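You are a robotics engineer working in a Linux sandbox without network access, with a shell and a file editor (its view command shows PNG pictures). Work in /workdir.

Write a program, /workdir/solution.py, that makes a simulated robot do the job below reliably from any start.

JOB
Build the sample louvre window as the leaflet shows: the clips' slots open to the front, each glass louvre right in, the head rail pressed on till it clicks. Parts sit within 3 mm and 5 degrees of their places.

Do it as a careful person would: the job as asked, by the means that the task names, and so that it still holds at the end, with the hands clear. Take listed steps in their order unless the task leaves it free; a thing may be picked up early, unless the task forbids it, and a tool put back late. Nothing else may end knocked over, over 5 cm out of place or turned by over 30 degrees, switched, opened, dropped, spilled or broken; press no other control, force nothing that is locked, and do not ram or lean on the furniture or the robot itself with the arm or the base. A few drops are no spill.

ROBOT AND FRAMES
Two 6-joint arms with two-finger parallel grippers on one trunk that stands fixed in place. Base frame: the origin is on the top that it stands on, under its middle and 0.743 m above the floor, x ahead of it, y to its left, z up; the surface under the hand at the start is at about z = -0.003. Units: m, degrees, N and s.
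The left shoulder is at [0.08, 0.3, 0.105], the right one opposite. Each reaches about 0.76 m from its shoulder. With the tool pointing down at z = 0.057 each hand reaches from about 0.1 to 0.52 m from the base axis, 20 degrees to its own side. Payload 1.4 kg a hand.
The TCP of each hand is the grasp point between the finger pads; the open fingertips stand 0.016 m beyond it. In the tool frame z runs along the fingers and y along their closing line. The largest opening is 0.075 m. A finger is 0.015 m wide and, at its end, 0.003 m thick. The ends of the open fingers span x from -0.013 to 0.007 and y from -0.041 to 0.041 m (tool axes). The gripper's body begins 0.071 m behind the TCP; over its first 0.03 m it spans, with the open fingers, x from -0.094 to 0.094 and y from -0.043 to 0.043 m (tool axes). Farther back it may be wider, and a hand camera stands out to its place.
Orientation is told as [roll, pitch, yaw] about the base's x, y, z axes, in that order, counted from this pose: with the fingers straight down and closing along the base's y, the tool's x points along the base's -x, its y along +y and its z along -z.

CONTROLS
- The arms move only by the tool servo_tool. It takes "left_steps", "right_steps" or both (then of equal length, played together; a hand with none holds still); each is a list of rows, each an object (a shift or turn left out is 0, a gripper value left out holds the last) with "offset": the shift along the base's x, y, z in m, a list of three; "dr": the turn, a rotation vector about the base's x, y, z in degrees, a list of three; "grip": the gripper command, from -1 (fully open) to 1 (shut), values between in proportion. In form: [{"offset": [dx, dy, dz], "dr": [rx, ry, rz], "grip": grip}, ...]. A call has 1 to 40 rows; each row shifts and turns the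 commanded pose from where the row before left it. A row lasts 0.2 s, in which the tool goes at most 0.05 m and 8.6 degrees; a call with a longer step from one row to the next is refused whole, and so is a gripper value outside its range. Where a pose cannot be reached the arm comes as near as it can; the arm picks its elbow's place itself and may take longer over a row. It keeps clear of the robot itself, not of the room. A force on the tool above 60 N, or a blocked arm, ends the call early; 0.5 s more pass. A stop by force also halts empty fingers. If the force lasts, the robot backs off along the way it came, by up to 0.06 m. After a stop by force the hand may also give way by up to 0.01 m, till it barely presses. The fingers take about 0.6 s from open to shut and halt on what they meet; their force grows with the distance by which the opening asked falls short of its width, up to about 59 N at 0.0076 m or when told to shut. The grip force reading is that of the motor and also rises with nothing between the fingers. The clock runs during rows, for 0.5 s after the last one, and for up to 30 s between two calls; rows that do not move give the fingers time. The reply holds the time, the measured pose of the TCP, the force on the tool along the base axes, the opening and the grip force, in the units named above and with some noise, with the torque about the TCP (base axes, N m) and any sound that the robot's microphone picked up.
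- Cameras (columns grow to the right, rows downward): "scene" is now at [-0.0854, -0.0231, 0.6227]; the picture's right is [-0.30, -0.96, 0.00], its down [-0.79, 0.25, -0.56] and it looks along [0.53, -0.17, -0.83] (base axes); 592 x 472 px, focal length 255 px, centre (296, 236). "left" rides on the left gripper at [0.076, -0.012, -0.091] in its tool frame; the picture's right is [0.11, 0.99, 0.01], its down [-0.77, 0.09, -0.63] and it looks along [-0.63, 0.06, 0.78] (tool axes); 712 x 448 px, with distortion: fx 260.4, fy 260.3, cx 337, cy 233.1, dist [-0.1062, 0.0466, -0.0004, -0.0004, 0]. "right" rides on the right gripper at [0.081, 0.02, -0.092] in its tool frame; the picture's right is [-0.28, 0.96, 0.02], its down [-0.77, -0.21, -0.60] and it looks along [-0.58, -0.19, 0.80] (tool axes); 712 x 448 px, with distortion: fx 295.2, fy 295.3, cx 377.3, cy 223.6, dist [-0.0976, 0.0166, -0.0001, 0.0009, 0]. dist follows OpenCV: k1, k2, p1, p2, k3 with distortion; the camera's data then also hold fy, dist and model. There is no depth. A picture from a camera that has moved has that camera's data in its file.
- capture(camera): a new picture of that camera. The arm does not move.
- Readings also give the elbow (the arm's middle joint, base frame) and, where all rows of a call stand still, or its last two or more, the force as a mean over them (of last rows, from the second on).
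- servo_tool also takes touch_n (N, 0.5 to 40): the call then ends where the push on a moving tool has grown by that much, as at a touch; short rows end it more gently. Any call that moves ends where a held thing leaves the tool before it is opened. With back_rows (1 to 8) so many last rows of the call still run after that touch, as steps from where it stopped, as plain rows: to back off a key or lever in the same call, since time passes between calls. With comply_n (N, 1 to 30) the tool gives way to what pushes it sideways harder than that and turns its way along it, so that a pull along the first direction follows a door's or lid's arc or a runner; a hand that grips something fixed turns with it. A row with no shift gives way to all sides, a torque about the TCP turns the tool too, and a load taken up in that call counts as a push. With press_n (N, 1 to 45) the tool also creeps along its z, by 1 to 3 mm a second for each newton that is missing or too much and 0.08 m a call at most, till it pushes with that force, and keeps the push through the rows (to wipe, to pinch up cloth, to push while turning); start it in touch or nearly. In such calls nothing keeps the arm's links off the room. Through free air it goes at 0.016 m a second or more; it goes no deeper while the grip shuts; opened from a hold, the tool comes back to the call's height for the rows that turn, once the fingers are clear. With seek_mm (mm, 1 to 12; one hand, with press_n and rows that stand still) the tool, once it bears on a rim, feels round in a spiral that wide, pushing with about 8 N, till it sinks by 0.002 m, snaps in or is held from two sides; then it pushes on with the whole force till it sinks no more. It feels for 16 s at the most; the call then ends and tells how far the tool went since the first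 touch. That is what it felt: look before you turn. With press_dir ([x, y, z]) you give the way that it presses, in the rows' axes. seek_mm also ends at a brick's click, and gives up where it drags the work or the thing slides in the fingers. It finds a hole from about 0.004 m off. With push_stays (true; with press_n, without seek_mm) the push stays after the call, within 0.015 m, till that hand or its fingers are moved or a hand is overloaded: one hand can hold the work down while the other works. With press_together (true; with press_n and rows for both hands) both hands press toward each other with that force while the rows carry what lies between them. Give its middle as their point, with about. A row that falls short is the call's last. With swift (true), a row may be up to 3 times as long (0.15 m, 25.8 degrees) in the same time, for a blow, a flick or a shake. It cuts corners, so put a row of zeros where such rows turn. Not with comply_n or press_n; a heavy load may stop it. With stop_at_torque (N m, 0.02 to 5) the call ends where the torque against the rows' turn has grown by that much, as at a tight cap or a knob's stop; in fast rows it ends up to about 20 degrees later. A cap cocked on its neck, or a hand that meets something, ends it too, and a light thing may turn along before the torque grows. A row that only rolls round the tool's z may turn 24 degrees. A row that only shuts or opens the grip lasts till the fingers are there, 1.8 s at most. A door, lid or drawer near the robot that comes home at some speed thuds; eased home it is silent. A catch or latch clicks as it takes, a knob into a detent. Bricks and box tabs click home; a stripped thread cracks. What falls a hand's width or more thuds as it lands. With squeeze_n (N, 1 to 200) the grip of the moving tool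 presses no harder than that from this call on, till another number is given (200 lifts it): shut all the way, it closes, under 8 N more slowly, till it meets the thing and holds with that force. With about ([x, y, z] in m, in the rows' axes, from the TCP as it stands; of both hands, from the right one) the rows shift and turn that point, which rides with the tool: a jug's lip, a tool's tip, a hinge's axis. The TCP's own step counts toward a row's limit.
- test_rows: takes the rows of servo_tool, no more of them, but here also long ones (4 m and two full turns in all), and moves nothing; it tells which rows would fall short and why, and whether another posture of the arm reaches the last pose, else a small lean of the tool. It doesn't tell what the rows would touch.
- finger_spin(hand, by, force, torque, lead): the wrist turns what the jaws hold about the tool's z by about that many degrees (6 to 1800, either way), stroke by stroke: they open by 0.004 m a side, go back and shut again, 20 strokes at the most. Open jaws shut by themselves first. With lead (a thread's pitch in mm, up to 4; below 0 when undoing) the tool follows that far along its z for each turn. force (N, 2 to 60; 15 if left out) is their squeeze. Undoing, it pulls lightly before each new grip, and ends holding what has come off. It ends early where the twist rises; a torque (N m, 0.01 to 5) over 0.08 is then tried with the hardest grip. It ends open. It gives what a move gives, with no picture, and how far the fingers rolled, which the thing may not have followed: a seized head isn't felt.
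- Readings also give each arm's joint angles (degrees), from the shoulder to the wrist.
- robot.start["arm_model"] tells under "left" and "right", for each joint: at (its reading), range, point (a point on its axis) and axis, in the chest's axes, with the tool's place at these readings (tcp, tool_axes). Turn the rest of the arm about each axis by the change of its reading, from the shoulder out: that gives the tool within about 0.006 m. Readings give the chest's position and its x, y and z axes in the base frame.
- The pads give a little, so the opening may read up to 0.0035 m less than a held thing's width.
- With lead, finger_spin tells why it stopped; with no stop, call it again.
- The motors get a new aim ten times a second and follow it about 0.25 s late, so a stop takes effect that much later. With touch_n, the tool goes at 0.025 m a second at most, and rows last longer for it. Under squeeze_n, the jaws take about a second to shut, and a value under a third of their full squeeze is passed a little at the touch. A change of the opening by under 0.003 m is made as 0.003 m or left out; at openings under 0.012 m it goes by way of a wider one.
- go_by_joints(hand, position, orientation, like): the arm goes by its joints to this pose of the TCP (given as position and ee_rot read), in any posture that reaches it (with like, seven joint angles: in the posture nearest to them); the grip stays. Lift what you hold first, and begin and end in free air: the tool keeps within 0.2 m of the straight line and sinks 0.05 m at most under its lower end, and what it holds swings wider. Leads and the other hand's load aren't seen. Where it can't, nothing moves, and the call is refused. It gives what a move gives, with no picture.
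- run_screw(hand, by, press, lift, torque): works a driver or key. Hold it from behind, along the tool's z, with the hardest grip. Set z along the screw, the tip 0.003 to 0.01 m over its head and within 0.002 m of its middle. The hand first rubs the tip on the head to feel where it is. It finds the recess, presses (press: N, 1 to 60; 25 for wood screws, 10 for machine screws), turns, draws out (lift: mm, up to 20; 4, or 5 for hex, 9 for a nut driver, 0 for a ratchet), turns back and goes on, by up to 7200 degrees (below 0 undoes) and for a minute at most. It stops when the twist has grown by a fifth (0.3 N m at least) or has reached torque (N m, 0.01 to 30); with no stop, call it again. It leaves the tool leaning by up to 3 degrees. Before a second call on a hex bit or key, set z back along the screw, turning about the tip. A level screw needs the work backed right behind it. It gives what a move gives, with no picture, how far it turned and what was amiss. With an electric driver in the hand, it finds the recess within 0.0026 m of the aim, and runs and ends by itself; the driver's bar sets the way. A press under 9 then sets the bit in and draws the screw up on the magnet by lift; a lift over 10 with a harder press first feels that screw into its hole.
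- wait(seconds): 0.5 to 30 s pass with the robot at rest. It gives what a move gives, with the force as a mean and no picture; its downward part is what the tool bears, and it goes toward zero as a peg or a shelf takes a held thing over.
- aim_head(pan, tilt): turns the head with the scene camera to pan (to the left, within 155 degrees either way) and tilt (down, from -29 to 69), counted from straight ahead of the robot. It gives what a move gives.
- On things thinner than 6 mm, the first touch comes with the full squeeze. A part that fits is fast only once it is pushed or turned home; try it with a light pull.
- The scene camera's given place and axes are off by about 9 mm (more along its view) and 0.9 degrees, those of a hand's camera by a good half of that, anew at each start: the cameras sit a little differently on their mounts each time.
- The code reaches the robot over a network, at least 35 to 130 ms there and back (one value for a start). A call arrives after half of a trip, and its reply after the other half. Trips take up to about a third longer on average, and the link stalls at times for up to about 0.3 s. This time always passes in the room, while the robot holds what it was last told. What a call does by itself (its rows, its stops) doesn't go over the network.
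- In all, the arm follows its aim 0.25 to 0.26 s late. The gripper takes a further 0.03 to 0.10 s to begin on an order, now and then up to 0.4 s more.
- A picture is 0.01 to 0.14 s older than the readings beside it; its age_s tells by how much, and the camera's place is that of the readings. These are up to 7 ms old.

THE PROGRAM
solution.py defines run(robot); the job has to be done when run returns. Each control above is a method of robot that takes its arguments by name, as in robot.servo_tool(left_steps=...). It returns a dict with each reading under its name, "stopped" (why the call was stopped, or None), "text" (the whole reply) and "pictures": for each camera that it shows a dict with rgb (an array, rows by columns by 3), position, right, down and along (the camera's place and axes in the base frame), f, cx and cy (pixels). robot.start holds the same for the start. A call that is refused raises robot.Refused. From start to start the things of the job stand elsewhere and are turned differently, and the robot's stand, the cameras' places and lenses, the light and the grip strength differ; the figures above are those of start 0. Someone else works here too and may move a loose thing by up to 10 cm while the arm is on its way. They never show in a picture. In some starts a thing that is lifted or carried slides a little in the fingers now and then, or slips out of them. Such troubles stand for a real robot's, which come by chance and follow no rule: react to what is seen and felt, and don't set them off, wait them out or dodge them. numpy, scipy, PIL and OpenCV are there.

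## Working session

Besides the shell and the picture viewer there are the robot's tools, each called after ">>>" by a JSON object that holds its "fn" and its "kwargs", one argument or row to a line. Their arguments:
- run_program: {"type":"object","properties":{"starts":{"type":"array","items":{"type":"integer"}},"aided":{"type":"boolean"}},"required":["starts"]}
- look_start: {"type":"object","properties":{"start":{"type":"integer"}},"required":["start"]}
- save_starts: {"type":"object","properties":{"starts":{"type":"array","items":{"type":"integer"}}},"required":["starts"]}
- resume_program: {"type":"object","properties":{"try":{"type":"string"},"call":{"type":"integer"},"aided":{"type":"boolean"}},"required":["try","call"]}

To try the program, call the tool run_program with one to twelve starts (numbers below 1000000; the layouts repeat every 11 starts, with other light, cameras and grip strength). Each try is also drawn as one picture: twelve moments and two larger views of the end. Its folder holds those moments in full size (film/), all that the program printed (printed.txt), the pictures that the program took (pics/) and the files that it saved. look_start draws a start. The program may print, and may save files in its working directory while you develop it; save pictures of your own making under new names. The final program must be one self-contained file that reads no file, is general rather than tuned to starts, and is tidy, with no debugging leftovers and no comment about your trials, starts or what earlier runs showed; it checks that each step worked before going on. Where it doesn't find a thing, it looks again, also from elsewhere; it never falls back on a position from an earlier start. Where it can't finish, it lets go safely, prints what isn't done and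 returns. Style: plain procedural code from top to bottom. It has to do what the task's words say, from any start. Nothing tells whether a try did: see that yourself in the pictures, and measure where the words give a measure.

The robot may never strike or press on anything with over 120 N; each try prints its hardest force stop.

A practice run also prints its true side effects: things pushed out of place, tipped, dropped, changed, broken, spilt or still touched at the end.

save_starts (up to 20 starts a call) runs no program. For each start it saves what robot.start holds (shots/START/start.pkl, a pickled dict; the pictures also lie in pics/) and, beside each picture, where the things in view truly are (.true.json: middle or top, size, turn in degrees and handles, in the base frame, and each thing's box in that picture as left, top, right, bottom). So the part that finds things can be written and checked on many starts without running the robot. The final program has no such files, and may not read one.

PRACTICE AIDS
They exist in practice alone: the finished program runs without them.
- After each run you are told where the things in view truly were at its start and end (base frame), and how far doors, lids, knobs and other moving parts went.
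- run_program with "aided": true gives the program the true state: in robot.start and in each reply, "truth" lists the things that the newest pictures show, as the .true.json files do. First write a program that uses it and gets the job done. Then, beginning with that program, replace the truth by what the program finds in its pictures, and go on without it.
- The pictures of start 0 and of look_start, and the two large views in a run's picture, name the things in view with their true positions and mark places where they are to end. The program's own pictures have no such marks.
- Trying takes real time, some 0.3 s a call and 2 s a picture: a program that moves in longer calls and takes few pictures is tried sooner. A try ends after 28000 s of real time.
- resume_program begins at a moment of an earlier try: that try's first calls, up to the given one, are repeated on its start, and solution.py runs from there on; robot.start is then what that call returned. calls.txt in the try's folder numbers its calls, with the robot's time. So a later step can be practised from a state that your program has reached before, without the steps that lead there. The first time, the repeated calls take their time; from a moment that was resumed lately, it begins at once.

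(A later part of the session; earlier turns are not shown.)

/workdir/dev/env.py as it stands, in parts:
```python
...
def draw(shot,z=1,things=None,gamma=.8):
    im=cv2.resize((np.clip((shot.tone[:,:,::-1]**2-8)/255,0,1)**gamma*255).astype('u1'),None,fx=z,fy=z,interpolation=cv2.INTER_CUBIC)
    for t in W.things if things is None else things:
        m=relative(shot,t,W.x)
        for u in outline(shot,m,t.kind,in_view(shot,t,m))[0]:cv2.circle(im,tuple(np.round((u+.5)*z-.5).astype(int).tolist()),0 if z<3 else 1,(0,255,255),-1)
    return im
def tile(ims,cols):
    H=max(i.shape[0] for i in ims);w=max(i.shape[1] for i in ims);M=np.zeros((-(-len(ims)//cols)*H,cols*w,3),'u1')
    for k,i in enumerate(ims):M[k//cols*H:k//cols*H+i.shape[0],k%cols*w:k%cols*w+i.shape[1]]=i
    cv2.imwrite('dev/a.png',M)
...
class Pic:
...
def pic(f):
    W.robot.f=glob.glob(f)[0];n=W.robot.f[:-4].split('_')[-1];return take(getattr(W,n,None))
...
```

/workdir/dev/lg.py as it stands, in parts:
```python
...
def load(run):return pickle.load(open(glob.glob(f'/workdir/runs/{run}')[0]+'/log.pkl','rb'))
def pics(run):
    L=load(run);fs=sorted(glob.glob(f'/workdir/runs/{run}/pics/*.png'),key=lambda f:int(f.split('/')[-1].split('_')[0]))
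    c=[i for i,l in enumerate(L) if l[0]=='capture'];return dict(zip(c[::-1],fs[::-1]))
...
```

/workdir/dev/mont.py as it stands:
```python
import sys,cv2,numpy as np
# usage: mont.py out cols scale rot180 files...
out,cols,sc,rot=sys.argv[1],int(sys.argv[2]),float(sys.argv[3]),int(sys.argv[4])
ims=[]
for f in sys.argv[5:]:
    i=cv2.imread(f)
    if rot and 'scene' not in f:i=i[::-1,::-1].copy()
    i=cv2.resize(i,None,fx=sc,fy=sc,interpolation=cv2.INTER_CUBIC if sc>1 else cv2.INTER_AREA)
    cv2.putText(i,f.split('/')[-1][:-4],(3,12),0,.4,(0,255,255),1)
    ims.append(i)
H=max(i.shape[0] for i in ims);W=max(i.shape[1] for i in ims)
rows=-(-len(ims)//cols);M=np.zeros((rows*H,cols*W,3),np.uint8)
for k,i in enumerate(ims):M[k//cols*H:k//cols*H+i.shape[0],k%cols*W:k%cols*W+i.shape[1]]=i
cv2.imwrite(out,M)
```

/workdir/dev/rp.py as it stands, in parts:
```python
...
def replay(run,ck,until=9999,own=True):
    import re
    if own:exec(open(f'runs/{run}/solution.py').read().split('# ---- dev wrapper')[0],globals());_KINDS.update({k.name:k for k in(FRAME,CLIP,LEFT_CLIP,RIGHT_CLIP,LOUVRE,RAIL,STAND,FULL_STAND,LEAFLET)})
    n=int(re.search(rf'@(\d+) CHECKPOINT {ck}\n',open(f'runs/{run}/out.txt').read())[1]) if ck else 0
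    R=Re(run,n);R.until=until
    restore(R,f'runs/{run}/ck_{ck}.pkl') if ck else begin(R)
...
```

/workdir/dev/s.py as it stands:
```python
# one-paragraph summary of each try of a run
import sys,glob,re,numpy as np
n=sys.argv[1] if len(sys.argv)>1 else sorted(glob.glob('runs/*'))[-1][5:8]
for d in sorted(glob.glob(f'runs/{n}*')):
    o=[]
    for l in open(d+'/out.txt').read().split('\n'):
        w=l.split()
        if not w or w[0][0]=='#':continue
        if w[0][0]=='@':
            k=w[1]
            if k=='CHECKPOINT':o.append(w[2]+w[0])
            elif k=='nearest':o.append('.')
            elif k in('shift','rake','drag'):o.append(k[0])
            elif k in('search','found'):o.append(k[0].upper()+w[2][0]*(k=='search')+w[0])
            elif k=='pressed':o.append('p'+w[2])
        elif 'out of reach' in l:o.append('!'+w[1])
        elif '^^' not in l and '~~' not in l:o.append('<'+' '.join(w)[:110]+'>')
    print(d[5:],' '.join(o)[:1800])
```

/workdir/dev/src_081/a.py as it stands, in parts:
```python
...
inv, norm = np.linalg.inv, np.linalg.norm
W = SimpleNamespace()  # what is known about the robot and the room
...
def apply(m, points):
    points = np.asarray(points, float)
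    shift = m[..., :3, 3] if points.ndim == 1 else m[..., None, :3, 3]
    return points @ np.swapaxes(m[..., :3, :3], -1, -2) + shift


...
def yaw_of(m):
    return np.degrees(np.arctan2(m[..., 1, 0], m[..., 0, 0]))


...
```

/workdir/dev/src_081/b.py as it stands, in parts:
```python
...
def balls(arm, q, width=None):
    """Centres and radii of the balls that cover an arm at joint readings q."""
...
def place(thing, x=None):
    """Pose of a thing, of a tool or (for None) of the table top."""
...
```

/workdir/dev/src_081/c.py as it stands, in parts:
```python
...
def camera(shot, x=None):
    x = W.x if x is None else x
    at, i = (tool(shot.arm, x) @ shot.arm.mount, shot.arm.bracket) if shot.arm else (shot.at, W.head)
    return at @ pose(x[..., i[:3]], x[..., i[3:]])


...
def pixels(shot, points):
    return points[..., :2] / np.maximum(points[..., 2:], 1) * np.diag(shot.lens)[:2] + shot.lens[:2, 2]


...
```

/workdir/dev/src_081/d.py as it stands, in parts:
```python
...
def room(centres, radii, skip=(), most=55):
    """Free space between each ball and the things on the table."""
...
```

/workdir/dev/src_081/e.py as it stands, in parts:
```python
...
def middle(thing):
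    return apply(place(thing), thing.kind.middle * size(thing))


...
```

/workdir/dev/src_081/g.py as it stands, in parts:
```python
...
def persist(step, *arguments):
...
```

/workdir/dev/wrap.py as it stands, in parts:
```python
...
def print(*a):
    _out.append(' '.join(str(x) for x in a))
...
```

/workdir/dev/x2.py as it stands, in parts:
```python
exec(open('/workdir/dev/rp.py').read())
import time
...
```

>>> {"fn": "run_program", "kwargs": {
  "starts": [162,164,172]
}}

```text
start 162: the program ran to its end; ended at 1141 s after 598 calls; force stops 0; side effects: none; picture: runs/082_start162/film.png
truly, at the start (base frame, m): louvre frame middle [0.423, -0.032, 0.093], turned -107.0 degrees; left blade clip middle [0.493, -0.299, 0.016], turned 116.0 degrees; right blade clip middle [0.112, -0.078, 0.016], turned 112.0 degrees; glass louvre middle [0.257, 0.225, 0.038], turned 126.0 degrees; left blade clip middle [0.336, 0.094, 0.016], turned -19.0 degrees; right blade clip middle [0.575, -0.398, 0.016], turned -39.0 degrees; glass louvre middle [0.228, 0.204, 0.038], turned 126.0 degrees; left blade clip middle [0.129, 0.109, 0.016], turned -28.0 degrees; right blade clip middle [0.176, -0.123, 0.016], turned -159.0 degrees; glass louvre middle [0.198, 0.183, 0.038], turned 126.0 degrees; left blade clip middle [0.612, -0.275, 0.016], turned 152.0 degrees; right blade clip middle [0.523, -0.243, 0.016], turned -29.0 degrees; glass louvre middle [0.169, 0.162, 0.038], turned 126.0 degrees; head rail middle [0.712, -0.199, 0.009], turned 121.0 degrees; blade stand middle [0.213, 0.194, 0.009], turned 126.0 degrees; leaflet middle [0.449, -0.53, 0.122], turned 142.0 degrees
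truly, at the end (base frame, m): louvre frame middle [0.377, -0.138, 0.093], turned -153.0 degrees; left blade clip middle [0.465, -0.094, 0.122], turned -153.0 degrees; right blade clip middle [0.29, -0.183, 0.084], turned -154.0 degrees; glass louvre middle [0.372, -0.126, 0.052], turned -153.0 degrees; left blade clip middle [0.465, -0.094, 0.16], turned -153.0 degrees; right blade clip middle [0.29, -0.183, 0.16], turned -155.0 degrees; glass louvre middle [0.372, -0.126, 0.089], turned -153.0 degrees; left blade clip middle [0.465, -0.094, 0.084], turned -153.0 degrees; right blade clip middle [0.29, -0.183, 0.046], turned -154.0 degrees; glass louvre middle [0.372, -0.125, 0.127], turned -153.0 degrees; left blade clip middle [0.465, -0.094, 0.046], turned -153.0 degrees; right blade clip middle [0.29, -0.183, 0.122], turned -154.0 degrees; glass louvre middle [0.371, -0.126, 0.165], turned -153.0 degrees; head rail middle [0.377, -0.138, 0.192], turned 27.0 degrees; blade stand middle [0.213, 0.194, 0.009], turned 126.0 degrees; leaflet middle [0.449, -0.53, 0.122], turned 142.0 degrees

start 164: the program ran to its end; ended at 1486 s after 772 calls; force stops 0; side effects: none; picture: runs/082_start164/film.png
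truly, at the start (base frame, m): louvre frame middle [0.426, -0.134, 0.099], turned 63.0 degrees; left blade clip middle [0.666, -0.35, 0.016], turned -27.0 degrees; right blade clip middle [0.703, -0.272, 0.016], turned -43.0 degrees; glass louvre middle [0.374, 0.205, 0.039], turned 157.0 degrees; left blade clip middle [0.243, 0.011, 0.016], turned -24.0 degrees; right blade clip middle [0.178, 0.122, 0.016], turned 0.0 degrees; glass louvre middle [0.359, 0.169, 0.039], turned 157.0 degrees; left blade clip middle [0.064, -0.09, 0.016], turned 166.0 degrees; right blade clip middle [0.626, -0.221, 0.016], turned 28.0 degrees; glass louvre middle [0.343, 0.133, 0.039], turned 157.0 degrees; left blade clip middle [0.249, -0.111, 0.016], turned -171.0 degrees; right blade clip middle [0.565, -0.303, 0.016], turned 152.0 degrees; glass louvre middle [0.328, 0.097, 0.039], turned 157.0 degrees; head rail middle [0.751, -0.153, 0.008], turned 112.0 degrees; blade stand middle [0.351, 0.151, 0.009], turned 157.0 degrees; leaflet middle [0.568, -0.527, 0.127], turned 134.0 degrees
truly, at the end (base frame, m): louvre frame middle [0.332, -0.15, 0.099], turned -151.0 degrees; left blade clip middle [0.425, -0.099, 0.171], turned -150.0 degrees; right blade clip middle [0.24, -0.203, 0.171], turned -151.0 degrees; glass louvre middle [0.324, -0.138, 0.177], turned -151.0 degrees; left blade clip middle [0.425, -0.099, 0.13], turned -151.0 degrees; right blade clip middle [0.24, -0.203, 0.089], turned -151.0 degrees; glass louvre middle [0.326, -0.137, 0.054], turned -151.0 degrees; left blade clip middle [0.425, -0.099, 0.089], turned -151.0 degrees; right blade clip middle [0.24, -0.202, 0.13], turned -151.0 degrees; glass louvre middle [0.325, -0.137, 0.095], turned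 -151.0 degrees; left blade clip middle [0.425, -0.098, 0.049], turned -151.0 degrees; right blade clip middle [0.24, -0.202, 0.049], turned -151.0 degrees; glass louvre middle [0.324, -0.137, 0.136], turned -151.0 degrees; head rail middle [0.332, -0.15, 0.206], turned 29.0 degrees; blade stand middle [0.351, 0.15, 0.009], turned 157.0 degrees; leaflet middle [0.568, -0.527, 0.127], turned 134.0 degrees

start 172: the program ran to its end; ended at 1067 s after 583 calls; force stops 0; side effects: none; picture: runs/082_start172/film.png
truly, at the start (base frame, m): louvre frame middle [0.442, -0.13, 0.108], turned -134.0 degrees; left blade clip middle [0.526, -0.267, 0.021], turned 68.0 degrees; right blade clip middle [0.267, -0.16, 0.021], turned 174.0 degrees; glass louvre middle [0.308, 0.221, 0.046], turned 141.0 degrees; left blade clip middle [0.657, -0.392, 0.021], turned 129.0 degrees; right blade clip middle [0.548, -0.378, 0.021], turned -124.0 degrees; glass louvre middle [0.282, 0.189, 0.046], turned 141.0 degrees; left blade clip middle [0.348, -0.082, 0.021], turned -56.0 degrees; right blade clip middle [0.598, -0.311, 0.021], turned -42.0 degrees; glass louvre middle [0.256, 0.158, 0.046], turned 141.0 degrees; left blade clip middle [0.265, 0.017, 0.021], turned -48.0 degrees; right blade clip middle [0.174, -0.023, 0.021], turned 135.0 degrees; glass louvre middle [0.231, 0.126, 0.046], turned 141.0 degrees; head rail middle [0.71, -0.16, 0.013], turned 177.0 degrees; blade stand middle [0.269, 0.174, 0.014], turned 141.0 degrees; leaflet middle [0.415, -0.509, 0.128], turned 133.0 degrees
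truly, at the end (base frame, m): louvre frame middle [0.332, -0.142, 0.108], turned -149.0 degrees; left blade clip middle [0.427, -0.085, 0.184], turned -149.0 degrees; right blade clip middle [0.237, -0.199, 0.056], turned -149.0 degrees; glass louvre middle [0.322, -0.129, 0.19], turned -149.0 degrees; left blade clip middle [0.427, -0.086, 0.056], turned -149.0 degrees; right blade clip middle [0.237, -0.199, 0.141], turned -150.0 degrees; glass louvre middle [0.324, -0.128, 0.147], turned -149.0 degrees; left blade clip middle [0.427, -0.085, 0.098], turned -149.0 degrees; right blade clip middle [0.236, -0.2, 0.184], turned -149.0 degrees; glass louvre middle [0.324, -0.128, 0.104], turned -149.0 degrees; left blade clip middle [0.427, -0.086, 0.141], turned -149.0 degrees; right blade clip middle [0.236, -0.199, 0.098], turned -149.0 degrees; glass louvre middle [0.324, -0.129, 0.061], turned -149.0 degrees; head rail middle [0.332, -0.142, 0.221], turned -149.0 degrees; blade stand middle [0.269, 0.174, 0.014], turned 141.0 degrees; leaflet middle [0.415, -0.509, 0.128], turned 133.0 degrees
```

```bash
cd /workdir && python dev/s.py 082; for s in 162 164 172; do echo == $s; sed -n '/CHECKPOINT G3/,$p' runs/082_start$s/out.txt | cut -c1-130 | grep -v '^   #' | head -70; done
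```

```text
082_start162 survey@44 d Sf@65 F@72 frame@73 . L0@106 . <!! 134 ['thud']> R0@137 . G0@168 s . L1@216 s . R1@261 . G1@290 s . L2@336 s . R2@378 . G2@408 s . L3@450 s . R3@492 . G3@521 r Sh@530 F@536 r Sh@545 F@549 . p12 <!! 589 ['snap']> p20 <The window is built.> <cpu 151 real 1617 calls 599>
082_start164 survey@44 s d Sf@75 F@79 d Sf@107 F@114 d Sf@134 F@138 frame@139 . L0@171 . R0@202 . G0@232 s . L1@276 s . R1@320 . G1@348 s . L2@390 s s . R2@451 . G2@481 s s . L3@536 r Sr@544 F@548 s s . R3@606 . G3@636 r Sh@645 F@649 s <!! 659 ['the right upper arm leant on something, up to 12 N']> <afresh right [ 1.4 -0.46 3.57 9.3 0.65 -5.31]> !660 <afresh right [-1.12 1.85 -0.04 10.41 0.5 -4.45]> <Trying again: no way to set down the head rail> <!! 661 ['the right upper arm leant on something, up to 11 N']> <!! 662 ['the right upper arm leant on something, up to 14 N']> Sf@663 <!! 666 ['the right upper arm leant on something, up to 16 N']> !667 <afresh right [-41.28 -49.22 -2.84 0.36 19.31 -42.92]> !668 <afresh right [-38.1 -43.36 -3.35 -3.34 17.82 -38.21]> F@675 <!! 677 ['the right upper arm leant on something, up to 20 N']> <afresh right [ 8.21 -3.85 4.87 -13.27 8.38 12.66]> d Sf@710 F@719 . p12 <!! 760 ['snap']> p20 <The window is built.> <cpu 212 real 2177 calls 773>
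082_start172 survey@40 s Sl@45 F@49 s s d Sf@96 F@100 frame@101 . L0@132 . R0@162 . G0@190 . L1@222 s . R1@267 . G1@295 s . L2@337 s . R2@379 . G2@407 s . L3@447 s . R3@489 . G3@517 s . p12 <!! 574 ['snap']> p36 <The window is built.> <cpu 143 real 1513 calls 584>
== 162
  @521 CHECKPOINT G3
  @521 rake head rail False [ 716.09 -205.66   11.62] 14 [-98.14 -19.16  21.84] [-2.96 71.12 38.92  6.68 80.78 56.01]
  @530 search head rail [ 608.71 -251.72   11.52]
  @531 cands []
  @532 cands []
  @534 cands [1.22 1.21 0.76]
  @536 cands [1.15]
  @536 found [ 650.32 -230.61   11.47] [ 0.   -0.   84.14]
  @536 rake head rail False [ 650.32 -230.61   11.47] 13 [-84.47 -25.43  27.44] [-5.81 59.03 42.28 45.97 84.15 50.02]
  @545 search head rail [ 543.1  -243.42   11.49]
  @546 cands []
  @547 cands [1.03 0.7 ]
  @549 cands [1.13 0.75]
  @549 found [ 593.19 -222.96   11.45] [ 0.01 -0.02 53.81]
  @556 picked head rail 33.7 [-1.08 -0.44 -2.07  0.06  0.15 -0.16]
  @558 grip [ 1.48  1.17  0.   -0.4  -0.01  0.85]
  @569 nearest [-0.39 -0.24 -2.29  0.06  0.3   0.16]
  @572 proud head rail [ 1.47 -1.68 -5.01 -0.1   0.95 -0.19]
  @575 pressed 12 [-2.  -1.   9.2] [-1.27 -0.79 -3.39 -0.46  0.61  0.19]
  @580 seated head rail [ 0.11 -0.34  0.34 -0.9  -0.03  0.1 ]
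  @580 own 244 0.82
  !! 589 ['snap']
  @589 pressed 20 [ 0.5  0.  16.5] [-1.91 -0.05 -1.94 -0.37  0.96  0.14]
  @595 seated head rail [-0.   -0.4   1.69 -1.17 -0.07  0.04]
  @595 own 260 0.81
The window is built.
cpu 151 real 1617 calls 599
== 164
  @636 CHECKPOINT G3
  @636 rake head rail False [ 746.42 -145.95    9.57] 14 [-96.07 -21.2   20.77] [ 3.6  78.86 31.32  0.21 98.81 60.92]
  @645 search head rail [ 632.21 -171.6     9.57]
  @646 cands []
  @647 cands [0.98 0.68]
  @649 cands [1.03]
  @649 found [ 638.59 -171.22   10.09] [ 0.02 -0.02 71.47]
  @649 shift head rail 92 right [ 638.59 -171.22   10.09] [120.   0.] 180.0
  @656 picked head rail 36.3 [ 0.12 -1.05 -0.37 -0.11 -0.24 -0.4 ]
  @658 grip [-3.03  1.15 -1.09 -0.61  0.71  0.28]
  !! 659 ['the right upper arm leant on something, up to 12 N']
afresh right [ 1.4  -0.46  3.57  9.3   0.65 -5.31]
  !! 660 ['right hand out of reach, approached as far as the arm can', 'the right upper arm leant on something, up to 18 N']
afresh right [-1.12  1.85 -0.04 10.41  0.5  -4.45]
Trying again: no way to set down the head rail
  !! 661 ['the right upper arm leant on something, up to 11 N']
  !! 662 ['the right upper arm leant on something, up to 14 N']
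  @663 search frame [ 325.18 -142.65  100.52]
  @664 cands []
  @665 cands []
  !! 666 ['the right upper arm leant on something, up to 16 N']
  !! 667 ['right hand out of reach, approached as far as the arm can', 'the right upper arm leant on something, up to 15 N']
afresh right [-41.28 -49.22  -2.84   0.36  19.31 -42.92]
  !! 668 ['right hand out of reach, approached as far as the arm can', 'the right upper arm leant on something, up to 5 N']
afresh right [-38.1  -43.36  -3.35  -3.34  17.82 -38.21]
  @669 cands []
  @671 cands []
  @673 cands [0.75]
  @675 cands [0.76]
  @675 found [ 197.59 -135.95  100.61] [  -0.01    0.01 -110.3 ]
  !! 677 ['the right upper arm leant on something, up to 20 N']
afresh right [  8.21  -3.85   4.87 -13.27   8.38  12.66]
  @687 way [ 328.89 -144.75] -110.30023034194022 -149.99999999999997 1 23.01805571209087
  @687 drag 25 [-120.95    0.    199.88] [-0.41  0.   -0.91] right
  @693 picked frame 30.8 [-0.98 -0.74  0.7   0.09  0.26  0.15]
  @694 grip [ 1.23 -0.13 -1.59 -0.26 -0.19 -0.28]
  @695 haul [22.7  10.86  1.84  3.02 -3.03 -3.97] [ 0.16  0.83 -2.1   1.25 -0.03 -0.35] [-6.1  0.1  3.3] 30.8
  @696 haul [ 5.69  3.17  2.75  1.31 -1.55 -0.13] [-0.7   1.3  -2.41 -1.61  0.85  0.99] [-4.5  0.3  0. ] 30.8
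  @697 haul [ 1.51 -1.17  2.85  0.08 -0.48  0.19] [-0.83  1.03 -2.24 -2.73  0.99  0.89] [-5.3 -0.6 -1.4] 30.8
  @698 haul [-0.03 -2.19  2.69 -0.08 -0.43 -0.07] [-0.94  0.94 -2.48 -2.61  1.06  0.61] [-6.7  0.2 -4. ] 30.8
  @699 haul [ 0.28  1.1   2.51 -0.01 -0.38  0.26] [-1.    0.68 -2.51 -2.48  1.24  0.52] [-3.8  0.9 -2.6] 30.8
  @700 haul [ 8.37  3.09  2.67  1.09 -1.8  -0.82] [-0.88  0.73 -2.9  -2.32  1.36  0.43] [-7.3  0.5 -3.5] 30.8
  @701 haul [14.05  7.22  2.82  1.52 -2.63 -0.52] [-1.02  0.74 -3.02 -3.49  1.58  0.73] [-9.2 -1.6 -2.1] 30.8
  @702 haul [11.74  8.78  2.47  1.31 -2.74  1.1 ] [-1.09  1.24 -3.76 -5.1   1.74  0.94] [-9.5 -1.9 -2.6] 30.8
  @703 haul [11.44  8.42  2.41  1.44 -3.03  0.92] [-0.92  1.58 -4.26 -6.77  1.66  0.46] [-10.3  -3.6  -1.8] 30.8
  @704 haul [11.41  8.28  2.46  1.42 -2.98  0.86] [-0.75  1.55 -4.15 -8.88  1.64  0.07] [-5.3 -2.1  3.5] 30.8
  @705 haul [11.15  8.16  2.51  1.23 -2.57  0.82] [ -0.58   1.56  -4.1  -10.93   1.62  -0.29] [-5.5 -2.7  4.1] 30.8
  @706 haul [-2.3   1.01  2.11 -0.15  0.17  0.32] [ -0.43   1.91  -4.65 -12.46   1.59  -0.62] [-10.7  -5.3  -3.1] 30.8
  @710 search frame [ 327.52 -147.44  100.56]
  @711 cands []
  @712 cands []
  @715 cands [0.88]
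  @717 cands [0.9]
  @719 cands [0.84]
  @719 found [ 325.92 -147.94  100.53] [  -0.     -0.01 -149.96]
  @719 dragged [-2.98 -3.2  -0.06 -0.01  0.    0.04]
  @725 picked head rail 36.3 [ 0.43 -0.19  3.57  0.11 -0.37  0.02]
  @727 grip [-2.6   0.11 -2.31 -0.33 -0.36 -0.32]
  @737 nearest [ 0.17 -0.61  0.17 -0.04 -0.08 -0.2 ]
  @740 proud head rail [ 0.17 -0.56 -7.12  5.09  0.54 -0.18]
  @743 pressed 12 [-0.2  0.7 10.7] [-0.02 -2.06 -1.94 -0.8   0.15 -0.14]
  @748 seated head rail [-0.05 -0.43 -0.97  5.38 -0.04 -0.3 ]
  @751 seated head rail [ 0.02 -0.41  0.88 -0.45 -0.08  0.25]
  @751 own 225 0.73
  !! 760 ['snap']
  @760 pressed 20 [-0.9  1.4 15.6] [-1.01 -1.01 -0.41 -0.6   0.25  0.  ]
  @764 off right [-0.06  0.5  -0.42  0.21 -0.48 -0.12] [ 0.3   1.19 -2.67  1.57 -0.25 -0.54]
  @766 seated head rail [-1.11 -0.56 -1.2   6.49 -0.15  0.85]
  @769 seated head rail [-0.12 -0.05  0.27  0.54 -0.06  0.13]
  @769 own 74 0.86
== 172
  @517 CHECKPOINT G3
  @517 shift head rail 92 right [ 710.55 -162.08   15.86] [ 580. -280.] 180.0
  @523 picked head rail 38.0 [ 0.88  1.92  0.52  0.21 -0.35  0.4 ]
  @525 grip [-2.63  1.01 -0.5   0.05 -0.55 -1.05]
  @538 picked head rail 38.0 [-0.45  0.01 -1.04 -0.07 -0.09  0.08]
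  @540 grip [ 0.69 -0.07  0.22 -0.28 -0.2  -0.04]
  @549 nearest [ 0.46 -0.25  1.16  0.13 -0.36  0.2 ]
  @552 proud head rail [ 0.31 -0.7  -4.39  0.36  1.28 -0.08]
  @555 pressed 12 [-2.3 -0.6  8.5] [-2.46 -1.29 -4.   -0.74  1.11  0.19]
  @560 seated head rail [-0.03 -0.22  0.69 -0.42 -0.18  0.23]
  @560 own 237 0.85
  !! 574 ['snap']
  @574 pressed 36 [-2.1 -0.6 30.2] [-3.31 -1.53 -7.06 -1.07  2.07  0.05]
  @580 seated head rail [-0.02 -0.13  0.59  0.16 -0.12  0.39]
  @580 own 100 0.91
The window is built.
cpu 143 real 1513 calls 584
```

```bash
cd /workdir && python - <<'E'
import sys;sys.path.insert(0,'dev');import lg,numpy as np
L=lg.load('082_start164');P=lg.pics('082_start164')
for i in range(656,688):
    n,k,r=L[i]
    if n=='capture':print(i,P[i].split('/')[-1]);continue
    a='left' if 'left_steps' in k else 'right'
    print(i,a,len(k.get(a+'_steps',[])),np.round(np.array(r['right_position'])*1e3),r['right_joint angles'],np.round(np.array(r['right_elbow'])*1e3),r['right_force'],r['right_width'])
E
cat src/d.py; grep -l "leant" runs/0[6-8]*/out.txt
```

```text
656 right 1 [ 610. -271.   33.] [-10.3, 68.5, 0.0, 30.4, 77.3, 57.5, 97.7] [ 321. -347.  202.] [1.2, -0.5, 0.7] 0.0363
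657 right 7 [ 606. -287.   79.] [-12.0, 58.1, 0.0, 41.0, 71.4, 57.2, 96.2] [ 299. -351.  245.] [1.9, -0.1, -0.8] 0.0363
658 714_right.png
659 right 21 [282.  30.  88.] [42.4, 34.9, 0.0, 73.5, 72.7, 66.1, 43.1] [ 186. -185.  322.] [11.6, 9.2, 1.9] 0.0363
660 right 4 [260.  32.  88.] [44.9, 32.6, 0.0, 77.2, 71.6, 66.2, 42.3] [ 175. -186.  328.] [8.7, 13.4, 4.6] 0.0363
661 left 3 [260.  32.  87.] [44.9, 32.6, 0.0, 77.2, 71.6, 66.2, 42.2] [ 175. -186.  327.] [8.1, 14.0, 4.1] 0.0363
662 right 3 [260.  32.  87.] [44.9, 32.6, 0.0, 77.2, 71.6, 66.2, 42.2] [ 175. -186.  327.] [7.6, 13.0, 4.5] 0.0363
663 719_right.png
664 720_left.png
665 721_right.png
666 left 3 [260.  32.  87.] [44.9, 32.6, 0.0, 77.2, 71.6, 66.2, 42.2] [ 175. -186.  327.] [7.7, 13.4, 5.2] 0.0363
667 right 21 [259.  23.  94.] [44.8, 31.1, 0.0, 77.4, 72.9, 67.6, 39.7] [ 171. -190.  331.] [7.4, 12.4, -2.7] 0.0363
668 right 19 [266.  -6. 126.] [41.6, 25.3, 0.0, 77.8, 76.7, 69.1, 35.0] [ 159. -212.  344.] [-1.3, 8.1, -4.9] 0.0363
669 725_scene.png
670 left 15 [266.  -6. 126.] [41.6, 25.3, 0.0, 77.8, 76.7, 69.1, 35.0] [ 159. -212.  344.] [1.4, 8.4, -3.2] 0.0363
671 727_left.png
672 left 32 [266.  -6. 126.] [41.6, 25.3, 0.0, 77.8, 76.8, 69.0, 35.0] [ 159. -212.  344.] [2.3, 8.0, -3.1] 0.0363
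673 729_left.png
674 left 18 [266.  -6. 126.] [41.6, 25.3, 0.0, 77.8, 76.8, 69.0, 35.0] [ 159. -212.  344.] [1.9, 9.3, -2.3] 0.0363
675 731_left.png
676 left 21 [266.  -6. 126.] [41.6, 25.3, 0.0, 77.8, 76.8, 69.0, 35.0] [ 159. -212.  344.] [2.1, 8.4, -3.1] 0.0363
677 right 26 [ 476. -196.   80.] [-3.8, 32.9, 0.0, 85.1, 64.5, 54.6, 100.8] [ 223. -311.  327.] [0.3, 0.6, -1.3] 0.0363
678 right 6 [ 494. -155.   68.] [4.1, 29.5, 0.0, 90.5, 50.5, 62.1, 113.3] [ 210. -289.  335.] [2.7, -0.5, -0.6] 0.0363
679 735_right.png
680 right 4 [ 495. -154.   35.] [3.8, 31.9, 0.0, 95.3, 42.4, 60.8, 113.3] [ 219. -289.  329.] [0.5, -0.7, -0.2] 0.0363
681 right 2 [ 496. -154.   33.] [3.7, 32.1, 0.0, 95.8, 41.3, 60.6, 113.2] [ 220. -290.  329.] [-1.0, 0.0, 0.6] 0.0363
682 right 1 [ 496. -154.   33.] [3.7, 32.1, 0.0, 95.8, 41.3, 60.6, 113.2] [ 220. -290.  329.] [-1.6, -0.8, 0.0] 0.0605
683 right 5 [ 489. -172.   78.] [1.5, 27.6, 0.0, 91.7, 51.6, 60.7, 111.3] [ 202. -296.  339.] [0.2, 0.1, -1.0] 0.0605
684 740_right.png
685 right 32 [ 321. -280.  349.] [3.3, -19.4, 0.0, 76.7, 72.7, 87.6, -2.5] [  -8. -304.  354.] [0.9, 0.0, -1.7] 0.0605
686 left 3 [ 321. -280.  349.] [3.3, -19.4, 0.0, 76.7, 72.7, 87.6, -2.5] [  -8. -304.  354.] [0.1, 0.2, -1.5] 0.0605
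687 right 3 [ 324. -278.  349.] [3.6, -18.4, 0.0, 75.7, 73.0, 87.3, -3.1] [  -3. -304.  356.] [0.0, -0.1, 0.0] 0.0605


# ------------------------------------------------------------------ moving

POLE = np.array([(0, 0, 20, 60), (0, 0, 55, 55)] + [(-z / 10, 0, z, 38) for z in range(100, 600, 35)], float)
PLATES = np.array([(-20, 70, -400, -200, -10, 22), (-20, 70, 200, 400, -10, 22)], float)
STIFFNESS = np.array([24, 24, 24, 3, 3, 3])  # N mm per square degree
FRICTION = np.array([0.17, 0.33, 0.3, 0.33, 0.25, 0.25])  # what each joint trails by as it moves
MOST_TRIM = np.array([5, 5, 5, 14, 14, 10])
JOINT_COST = np.array([1, 1, 1, 0.6, 0.5, 0.25])


def room(centres, radii, skip=(), most=55):
    """Free space between each ball and the things on the table."""
    gap, radii = np.full(len(centres), float(most)), np.broadcast_to(radii, len(centres))
    for thing in W.things:
        if not among(thing, skip):
            at, s = place(thing), size(thing)
            near = norm(centres - apply(at, thing.kind.middle * s), axis=1) < thing.kind.radius * s + most + radii
            if near.any():
                d = box_distance(thing.kind.hull * s, apply(inv(at), centres[near])) - radii[near]
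                gap[near] = np.minimum(gap[near], d)
    return gap


def clearance(arm, q, width=None, skip=()):
    """Least free space round the arm and its load for each row of joint readings."""
    centres, radii = balls(arm, q, width)
    load = held(arm)
    if load and not among(load, skip):
        points = np.r_[load.kind.corners, load.kind.points[::8]] * size()
        carried = links(arm, q, W.x)[-1] @ inv(tool(arm)) @ place(load)
        centres = np.concatenate([centres, apply(carried, points)], 1)
        radii, skip = np.r_[radii, np.zeros(len(points))], (*skip, load)
    own = norm(centres[:, 19:, None] - centres[:, None, :7], axis=3) - radii[19:, None] - radii[:7]
    lens = box_distance(PLATES, apply(chain(arm, q)[-1] @ arm.mount, -14 * Z)) - 52
    centres, radii, other = centres[:, 4:], radii[4:], other_arm(arm)
    fixed = np.r_[np.column_stack(balls(other, other.q)), POLE]
    flat, flat_radii = centres.reshape(-1, 3), np.tile(radii, len(q))
    boxes = np.r_[PLATES, [(W.unseen / 1.6, 1000, -1000, 1000, -100, W.unseen)]]
    gap = np.minimum.reduce([(cdist(flat, fixed[:, :3]) - fixed[:, 3]).min(1), box_distance(boxes, flat),
                             flat[:, 2] - place(None)[2, 3]]) - flat_radii
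    gap = np.minimum(gap, room(flat, flat_radii, skip))
    return np.minimum.reduce([gap.reshape(len(q), -1).min(1), own.min((1, 2)), lens])


def apart(arm, q, other_q):
    """Least distance between the two arms at these joint readings."""
    (a, a_radii), (b, b_radii) = balls(arm, q), balls(other_arm(arm), other_q)
    return (cdist(a, b) - a_radii[:, None] - b_radii).min()


def start_afresh(arm):
    """Counts the next rows from where the arm is, as it didn't get to where it was sent."""
    arm.trim = np.zeros(6)
    arm.command = order(arm, arm.q)


def servo(arm, rows, **options):
    """Runs rows of the servo tool and takes in the readings. False if it was stopped."""
    reply = W.robot.servo_tool(**{arm.name + "_steps": rows}, **options)
    W.heard += str(reply.get("heard") or "")
    for each in W.arms:
        each.width, each.force = reply[each.name + "_width"] * 1000, np.array(reply[each.name + "_force"])
        moved(each, read_tool(reply, each.name))
    short = reply["stopped"] or any("out of reach" in key for key in reply)
    if short:
        start_afresh(arm)
    for thing in filter(None, map(held, W.arms)):
        if thing.on.width < 1:
            put(thing, None, resting(thing.kind, middle(thing)[:2], yaw_of(place(thing))), loose(4, 4))
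            W.fallen.append(thing)
            raise Trouble("the " + thing.kind.name + " slipped out of the fingers")
    return not short


def send(arm, commands, still=1, **options):
    """Runs the tool through commanded poses and some rows of standing still."""
    poses = np.array([arm.command, *commands])
    steps = minus(poses[1:], poses[:-1]) if len(commands) else []
    rows = [{"offset": (s[:3] / 1000).tolist(), "dr": s[3:].tolist()} for s in steps]
    rows += [{"offset": [0, 0, 0]}] * still
    arm.command = poses[-1]
    return all(servo(arm, rows[i:i + 40], **options) for i in range(0, len(rows), 40))


def set_opening(arm, width, **options):
    for _ in range(3):
        if servo(arm, [{"grip": float(np.clip(1 - width / 37.5, -1, 1))}], **options):
            return


def line(a, b, step=25.0, turn=6.0):
    d = minus(b, a)
    count = int(max(norm(d[:3]) / step, norm(d[3:]) / turn)) + 1
    return plus(a, np.outer(np.arange(1, count + 1) / count, d))


def give(arm, q, point):
    """How far each joint gives way to one newton that pushes this point of the tool upward."""
    heights = np.array([apply(chain(arm, q + d)[-1], point)[2] for d in np.eye(7, 6)])
    return (heights[:6] - heights[6]) / STIFFNESS


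def order(arm, q):
    """The tool command for these joint readings, allowing for the sag under the hand's load."""
    load = held(arm)
    if load:
        q = q + load.kind.weight * size() ** 3 * give(arm, q, load.pose[:3, 3])
    return chain(arm, np.minimum(q + arm.trim, HIGHEST - 0.5))[-1]


def follow(arm, way, **options):
    """Takes the arm through these joint readings, leading each joint by what it trails by."""
    commands, lead = [arm.command], np.zeros(6)
    for q, change in zip(way, np.diff(np.r_[[arm.q], way], axis=0)):
        lead = np.clip(lead + change / 0.15, -1, 1)
        commands += list(line(commands[-1], order(arm, q + lead * FRICTION), 45, 8.3))
    return send(arm, commands[1:], **options)


def glide(arm, *targets, step=25.0, **options):
    """Moves the tool along straight lines."""
    poses = [tool(arm)]
    for target in targets:
        poses += list(line(poses[-1], target, step, min(step, 6)))
    return follow(arm, solve(arm, np.array(poses[1:])), **options)


def settle(arm, target, tolerance=1.5, rounds=3):
    """After a move to a target in free air: adds to the commands what the soft joints fall short by."""
    for left in range(rounds, -1, -1):
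        miss = minus(target, tool(arm))
        arm.trim = arm.trim + 0.4 * np.clip(solve(arm, target) - arm.q, -1.5, 1.5)
        if not left or max(norm(miss[:3]), 1.5 * norm(miss[3:])) < tolerance or not glide(arm, target, step=4):
            return


def between(a, b, step):
    return np.linspace(a, b, int(norm((b - a) * JOINT_COST) / step) + 2)


def route(arm, goal, gap):
    """Corners of a free way in joint space, or None."""
    start = arm.q
    ends = np.array([start, goal])
    need = min(gap, clearance(arm, ends).min() - 2)
    if clearance(arm, between(start, goal, 2)).min() > need:
        return ends
    share = np.clip(W.random.uniform(-0.3, 1.3, (600, 4)), 0, 1)
    share[::2, 1:3] = share[::2, :1]
    nodes = start + share[:, [0, 1, 1, 1, 2, 2]] * (goal - start)
    nodes[:, 1:5] += share[:, 3:] ** 2 * (resting_joints(arm) - nodes)[:, 1:5]
    nodes += W.random.normal((0, -0.6, -0.3, -0.5, 0, 0), 1, (600, 6)) * W.random.uniform(2, 25, (600, 1))
    nodes = nodes[leeway(nodes) > 4]
    nodes = nodes[abs(angles(arm, chain(arm, nodes)[-1]) - nodes).max(1) < 1]
    nodes = np.r_[ends, nodes[clearance(arm, nodes) > gap + 3]]
    cost, free = cdist(nodes * JOINT_COST, nodes * JOINT_COST) + 5, set()
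    for _ in range(400):
        before = dijkstra(cost, indices=1, return_predecessors=True)[1]
        if before[0] < 0:
            break
        way = [0]
        while way[-1] != 1:
            way.append(before[way[-1]])
        for a, b in zip(way, way[1:]):
            if (a, b) not in free and clearance(arm, between(nodes[a], nodes[b], 2)).min() <= need:
                cost[a, b] = cost[b, a] = np.inf
                cost[max(a, b)] += 3
                break
            free.add((a, b))
        else:
            return nodes[way]
    return None


def travel(arm, goal):
    """Takes the arm to these joint readings, round whatever is in the way."""
    for _ in range(2):
        way = next((w for w in (route(arm, goal, gap) for gap in (22, 22, 16, 10)) if w is not None), None)
        if way is None or leeway(goal) < 0:
            break
        steps = np.concatenate([between(a, b, 4)[1:] for a, b in zip(way, way[1:])])
        if follow(arm, steps, still=2) and abs(goal - arm.q).max() < 5:
            arm.trim = arm.trim + 0.6 * np.clip(goal - arm.q, -1.5, 1.5)
            if abs(goal - arm.q).max() > 2.5 or abs(arm.trim).max() > 2.5: note("off", arm.name, goal - arm.q, arm.trim)  # dev
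            return True
        print("afresh", arm.name, goal - arm.q)  # dev
        start_afresh(arm)
    return False


def aloft(arm, bearing, reach, height, tilt):
    """A tool pose in the arm's own upright plane, with the fingers tilted outward."""
    return spin(Z, bearing, arm.shoulder * (1, 1, 0)) @ spin(Y, 180 - tilt, (reach, 0, height))


def resting_joints(arm):
    return solve(arm, aloft(arm, 5 if arm is W.right else -15, 260, 360, 52))


def rest(arm):
    return travel(arm, resting_joints(arm))


def hides(arm, q, thing):
    """Whether, at these joint readings, a hand's fingers would hide much of a thing from its camera."""
    if thing is None:
        return False
    eye = (links(arm, q, W.x)[-1] @ arm.mount)[:3, 3]
    return behind_balls(*balls(arm, q), apply(place(thing), thing.kind.points * size()), eye).mean() > 0.25


def look(arm, target, distance, side=Z, cone=50, thing=None, whim=5, across=0 * X, askance=0):
    """A picture of a point, taken by that hand from about that distance and side, or None."""
    other, lenses = other_arm(arm), pose(turn=Rotation.random(6000, W.random).as_rotvec(degrees=True))
    aside = W.random.uniform(-askance, askance, len(lenses))
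    back = apply(lenses @ spin(Y, aside), (0, 0.25, -0.97))
    off = np.degrees(np.arccos(np.clip(back @ side / norm(side), -1, 1)))
    lenses[:, :3, 3] = target + back * distance * W.random.uniform(0.9, 1.15, (len(back), 1))
    q = solve(arm, lenses @ inv(arm.mount))
    cost = norm((q - arm.q) * JOINT_COST, axis=1) / 2 + off + abs(aside) / 2 + whim * W.random.random(len(q))
    ranks = np.argsort(cost + 150 * abs(lenses[:, :3, 1] @ across))
    for i in ranks[((leeway(q) > 4) & (q[:, 1] > -25) & (off < cone))[ranks]][:150]:
        gap = min(clearance(arm, q[[i]])[0], apart(arm, q[i], other.q if other.bound is None else other.bound))
        hidden = covered(target + grid((-10, 10), (-10, 10), 10), lenses[i, :3, 3], whole(thing), [other]).any()
        if gap > 25 and not hidden and not hides(arm, q[i], held(other)) and travel(arm, q[i]):
            return take(arm)
    return None
runs/064_start81/out.txt
runs/082_start164/out.txt
```

```bash
cd /workdir && sed -n '/^def balls/,/^def /p' src/b.py; grep -n -A12 "^LINK_BALLS\|^ARM_BALLS\|^BALLS" src/b.py | head -40; grep -n "leant" runs/064_start81/out.txt | head -3; cat > dev/x5.py <<'E'
exec(open('dev/rp.py').read())
run='082_start164'
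replay(run,'G3',until=669)
try:
    persist(fit_rail)
except End:pass
print(middle(W.frame),yaw_of(place(W.frame)))
q=np.array([44.9,32.6,77.2,71.6,66.2,42.2])
c,r=balls(W.right,q)
print(np.c_[c,r,room(c,r,[W.rail])][:22])
W.robot=Pic();shot=pic(f'runs/{run}/pics/725_scene.png')
im=draw(shot,2,[W.frame])
lens=camera(shot);c,r=balls(W.right,W.right.q)
p=apply(inv(lens),c)
for u,d,rr in zip(pixels(shot,p),p[:,2],r):cv2.circle(im,tuple((u*2).astype(int).tolist()),int(rr/d*shot.lens[0,0]*2),(255,0,255),1)
tile([im[200:800,300:1100]],1)
E
python dev/x5.py | tail -25
```

```text
def balls(arm, q, width=None):
    """Centres and radii of the balls that cover an arm at joint readings q."""
    x, z, r = FINGER_BALLS.T
    y = (arm.width if width is None else width) / 2 + r
    hand = np.vstack([LINK_BALLS[-1], np.r_[apply(arm.mount, (0, 0, -14)), 19],
                      np.c_[x, y, z, r], np.c_[x, -y, z, r]])
    local = LINK_BALLS[:-1] + [hand]
    return (np.concatenate([apply(m, b[:, :3]) for m, b in zip(links(arm, q, W.x), local)], -2),
            np.concatenate([b[:, 3] for b in local]))


# ------------------------------------------------------------------ the estimate


def unknowns(sigmas):
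11:LINK_BALLS = [np.array(balls, float) for balls in (
12-    [(0, 0, -60, 45), (20, 0, 0, 48)],
13-    [(0, 0, z, 38) for z in (45, 90, 135, 180)] + [(0, 0, 220, 45), (0, -20, 264, 44), (0, 20, 264, 44)],
14-    [(10, 0, 55, 50), (55, 0, 60, 42), (245, 0, 60, 42)] + [(x, 0, 60, 32) for x in (100, 135, 170, 205)],
15-    [(35, 0, -5, 32), (70, 0, -30, 32), (72, 0, -74, 38)],
16-    [(-44, 0, z, 30) for z in (-95, -125, -155, -180)] + [(x, 0, -120, 9) for x in (0, 20, 40, 60)]
17-    + [(x, y, -73, 14) for x in (-85, -58, -30, -2) for y in (-38, -13, 13, 38)])]
18-FINGER_BALLS = np.array([
19-    (5, 14, 2), (-4, 14, 2), (4, 7, 3.5), (-6, 7, 3.5), (4, 0, 5), (-8, 0, 5), (4, -8, 7), (-17, -8, 7),
20-    (3, -18, 9), (-14, -18, 9), (-31, -18, 9), (2, -31, 12), (-22, -31, 12), (-47, -31, 12),
21-    (1, -50, 16), (-24, -50, 16), (-48, -50, 16), (-72, -52, 16)], float)
22-
23-
503:  !! 490 ['the right upper arm leant on something, up to 4 N']
afresh right [-38.1  -43.36  -3.35  -3.34  17.82 -38.21]
  @669 cands []
[ 325.18 -142.65  100.52] -151.6755525990894
[[  53.19 -300.09   46.26   45.     55.  ]
 [  65.97 -285.7   106.51   48.     55.  ]
 [  82.32 -267.89  144.47   38.     55.  ]
 [  98.66 -250.08  182.42   38.     55.  ]
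 [ 115.01 -232.27  220.38   38.     55.  ]
 [ 131.36 -214.47  258.33   38.     55.  ]
 [ 145.89 -198.64  292.07   45.     55.  ]
 [ 176.38 -194.99  329.39   44.     55.  ]
 [ 147.37 -167.46  328.97   44.     55.  ]
 [ 181.03 -160.31  377.36   50.     55.  ]
 [ 211.37 -128.5   366.53   42.     55.  ]
 [ 334.64    0.39  301.01   42.     55.  ]
 [ 240.57  -97.97  351.01   32.     55.  ]
 [ 263.28  -74.23  338.94   32.     55.  ]
 [ 285.98  -50.48  326.87   32.     55.  ]
 [ 308.69  -26.74  314.81   32.     55.  ]
 [ 358.77   25.74  296.02   32.     55.  ]
 [ 383.06   50.95  271.03   32.     55.  ]
 [ 384.78   52.09  227.03   38.     55.  ]
 [ 317.4    16.79  160.08   30.     55.  ]
 [ 324.9     9.67  188.25   30.     55.  ]
 [ 332.39    2.55  216.41   30.     50.67]]Traceback (most recent call last):
  File "/workdir/dev/x5.py", line 11, in <module>
    W.robot=Pic();shot=pic(f'runs/{run}/pics/725_scene.png')
                       ~~~^^^^^^^^^^^^^^^^^^^^^^^^^^^^^^^^^^
  File "<string>", line 43, in pic
IndexError: list index out of range
```

View /workdir/dev/a.png

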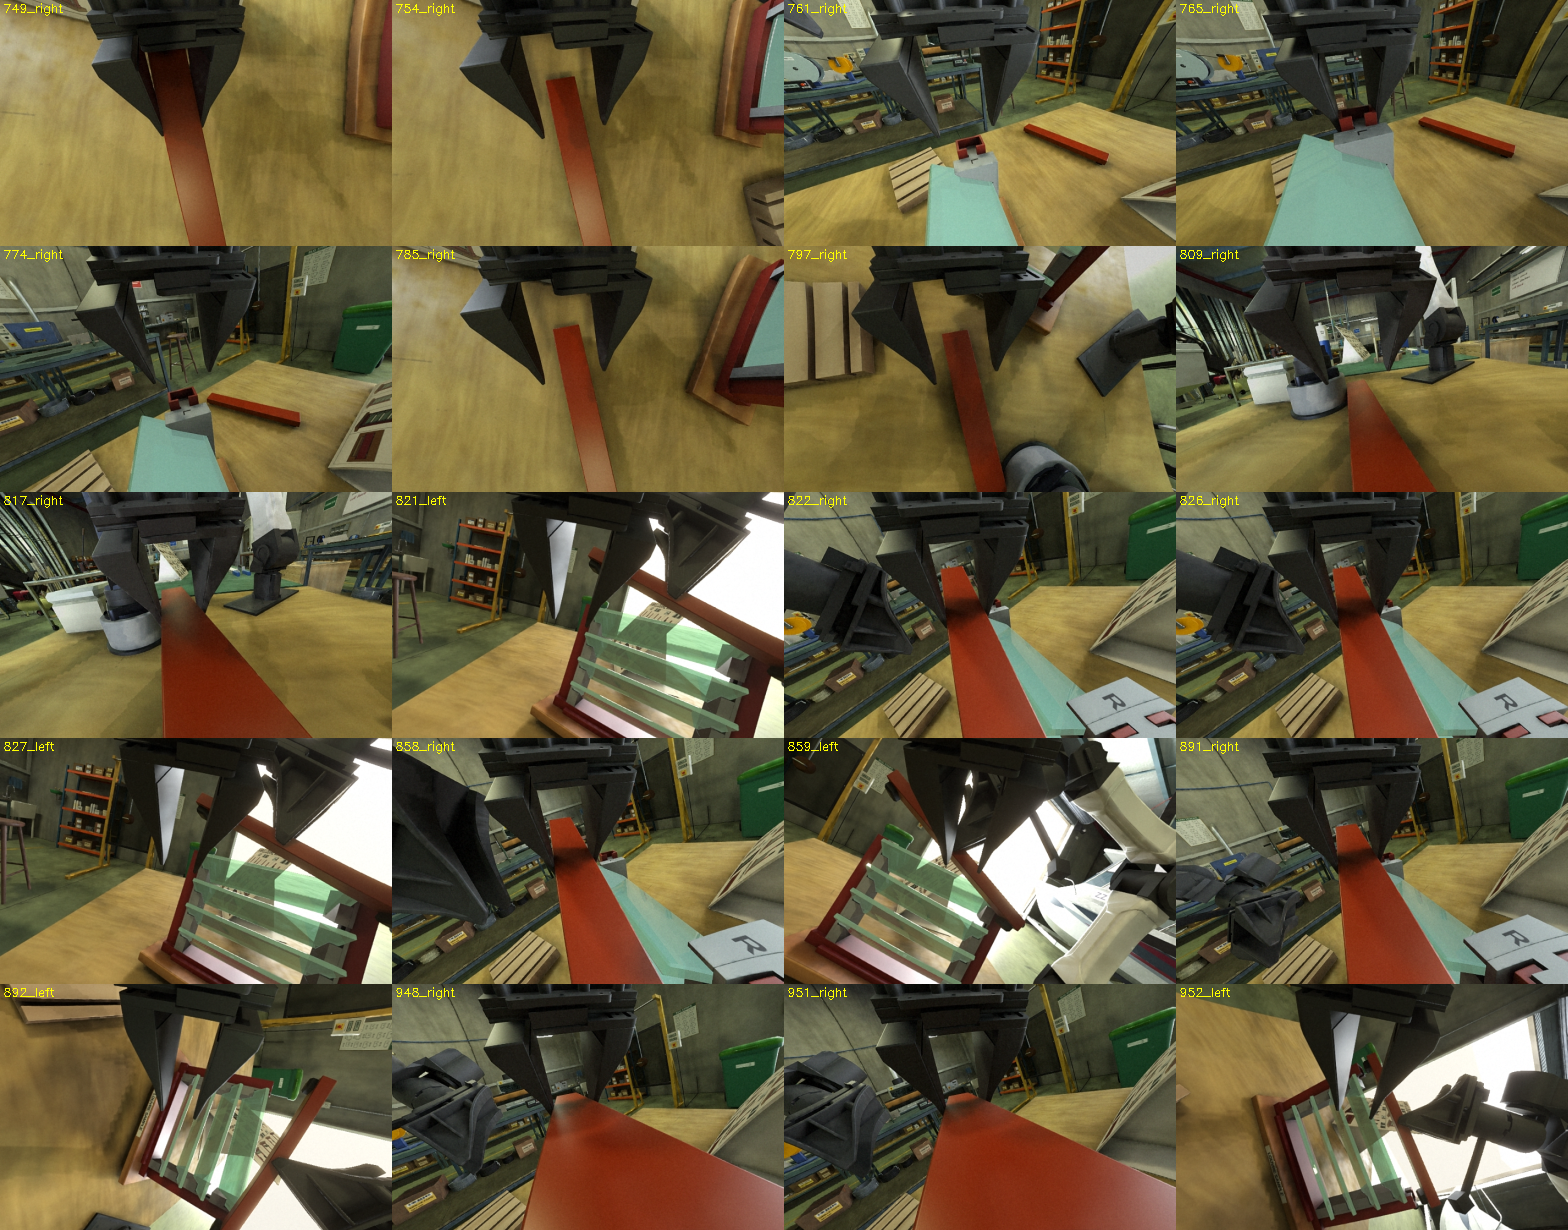

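```bash
cd /workdir/runs/082_start164/pics && ls | grep png | sort -n | awk -F_ '$1>690 && $1<745' | tr '\n' ' '; python ../../../dev/mont.py /workdir/dev/a.png 3 0.75 1 702_left.png 714_right.png 719_right.png 720_left.png 725_scene.png 729_left.png
```

```text
694_right.png 701_left.png 702_right.png 705_right.png 708_right.png 714_right.png 719_right.png 720_left.png 721_right.png 725_scene.png 727_left.png 729_left.png 731_left.png 735_right.png 740_right.png [ WARN:0@0.008] global loadsave.cpp:275 findDecoder imread_('702_left.png'): can't open/read file: check file path/integrity
Traceback (most recent call last):
  File "/workdir/runs/082_start164/pics/../../../dev/mont.py", line 7, in <module>
    if rot and 'scene' not in f:i=i[::-1,::-1].copy()
                                  ~^^^^^^^^^^^
TypeError: 'NoneType' object is not subscriptable
```

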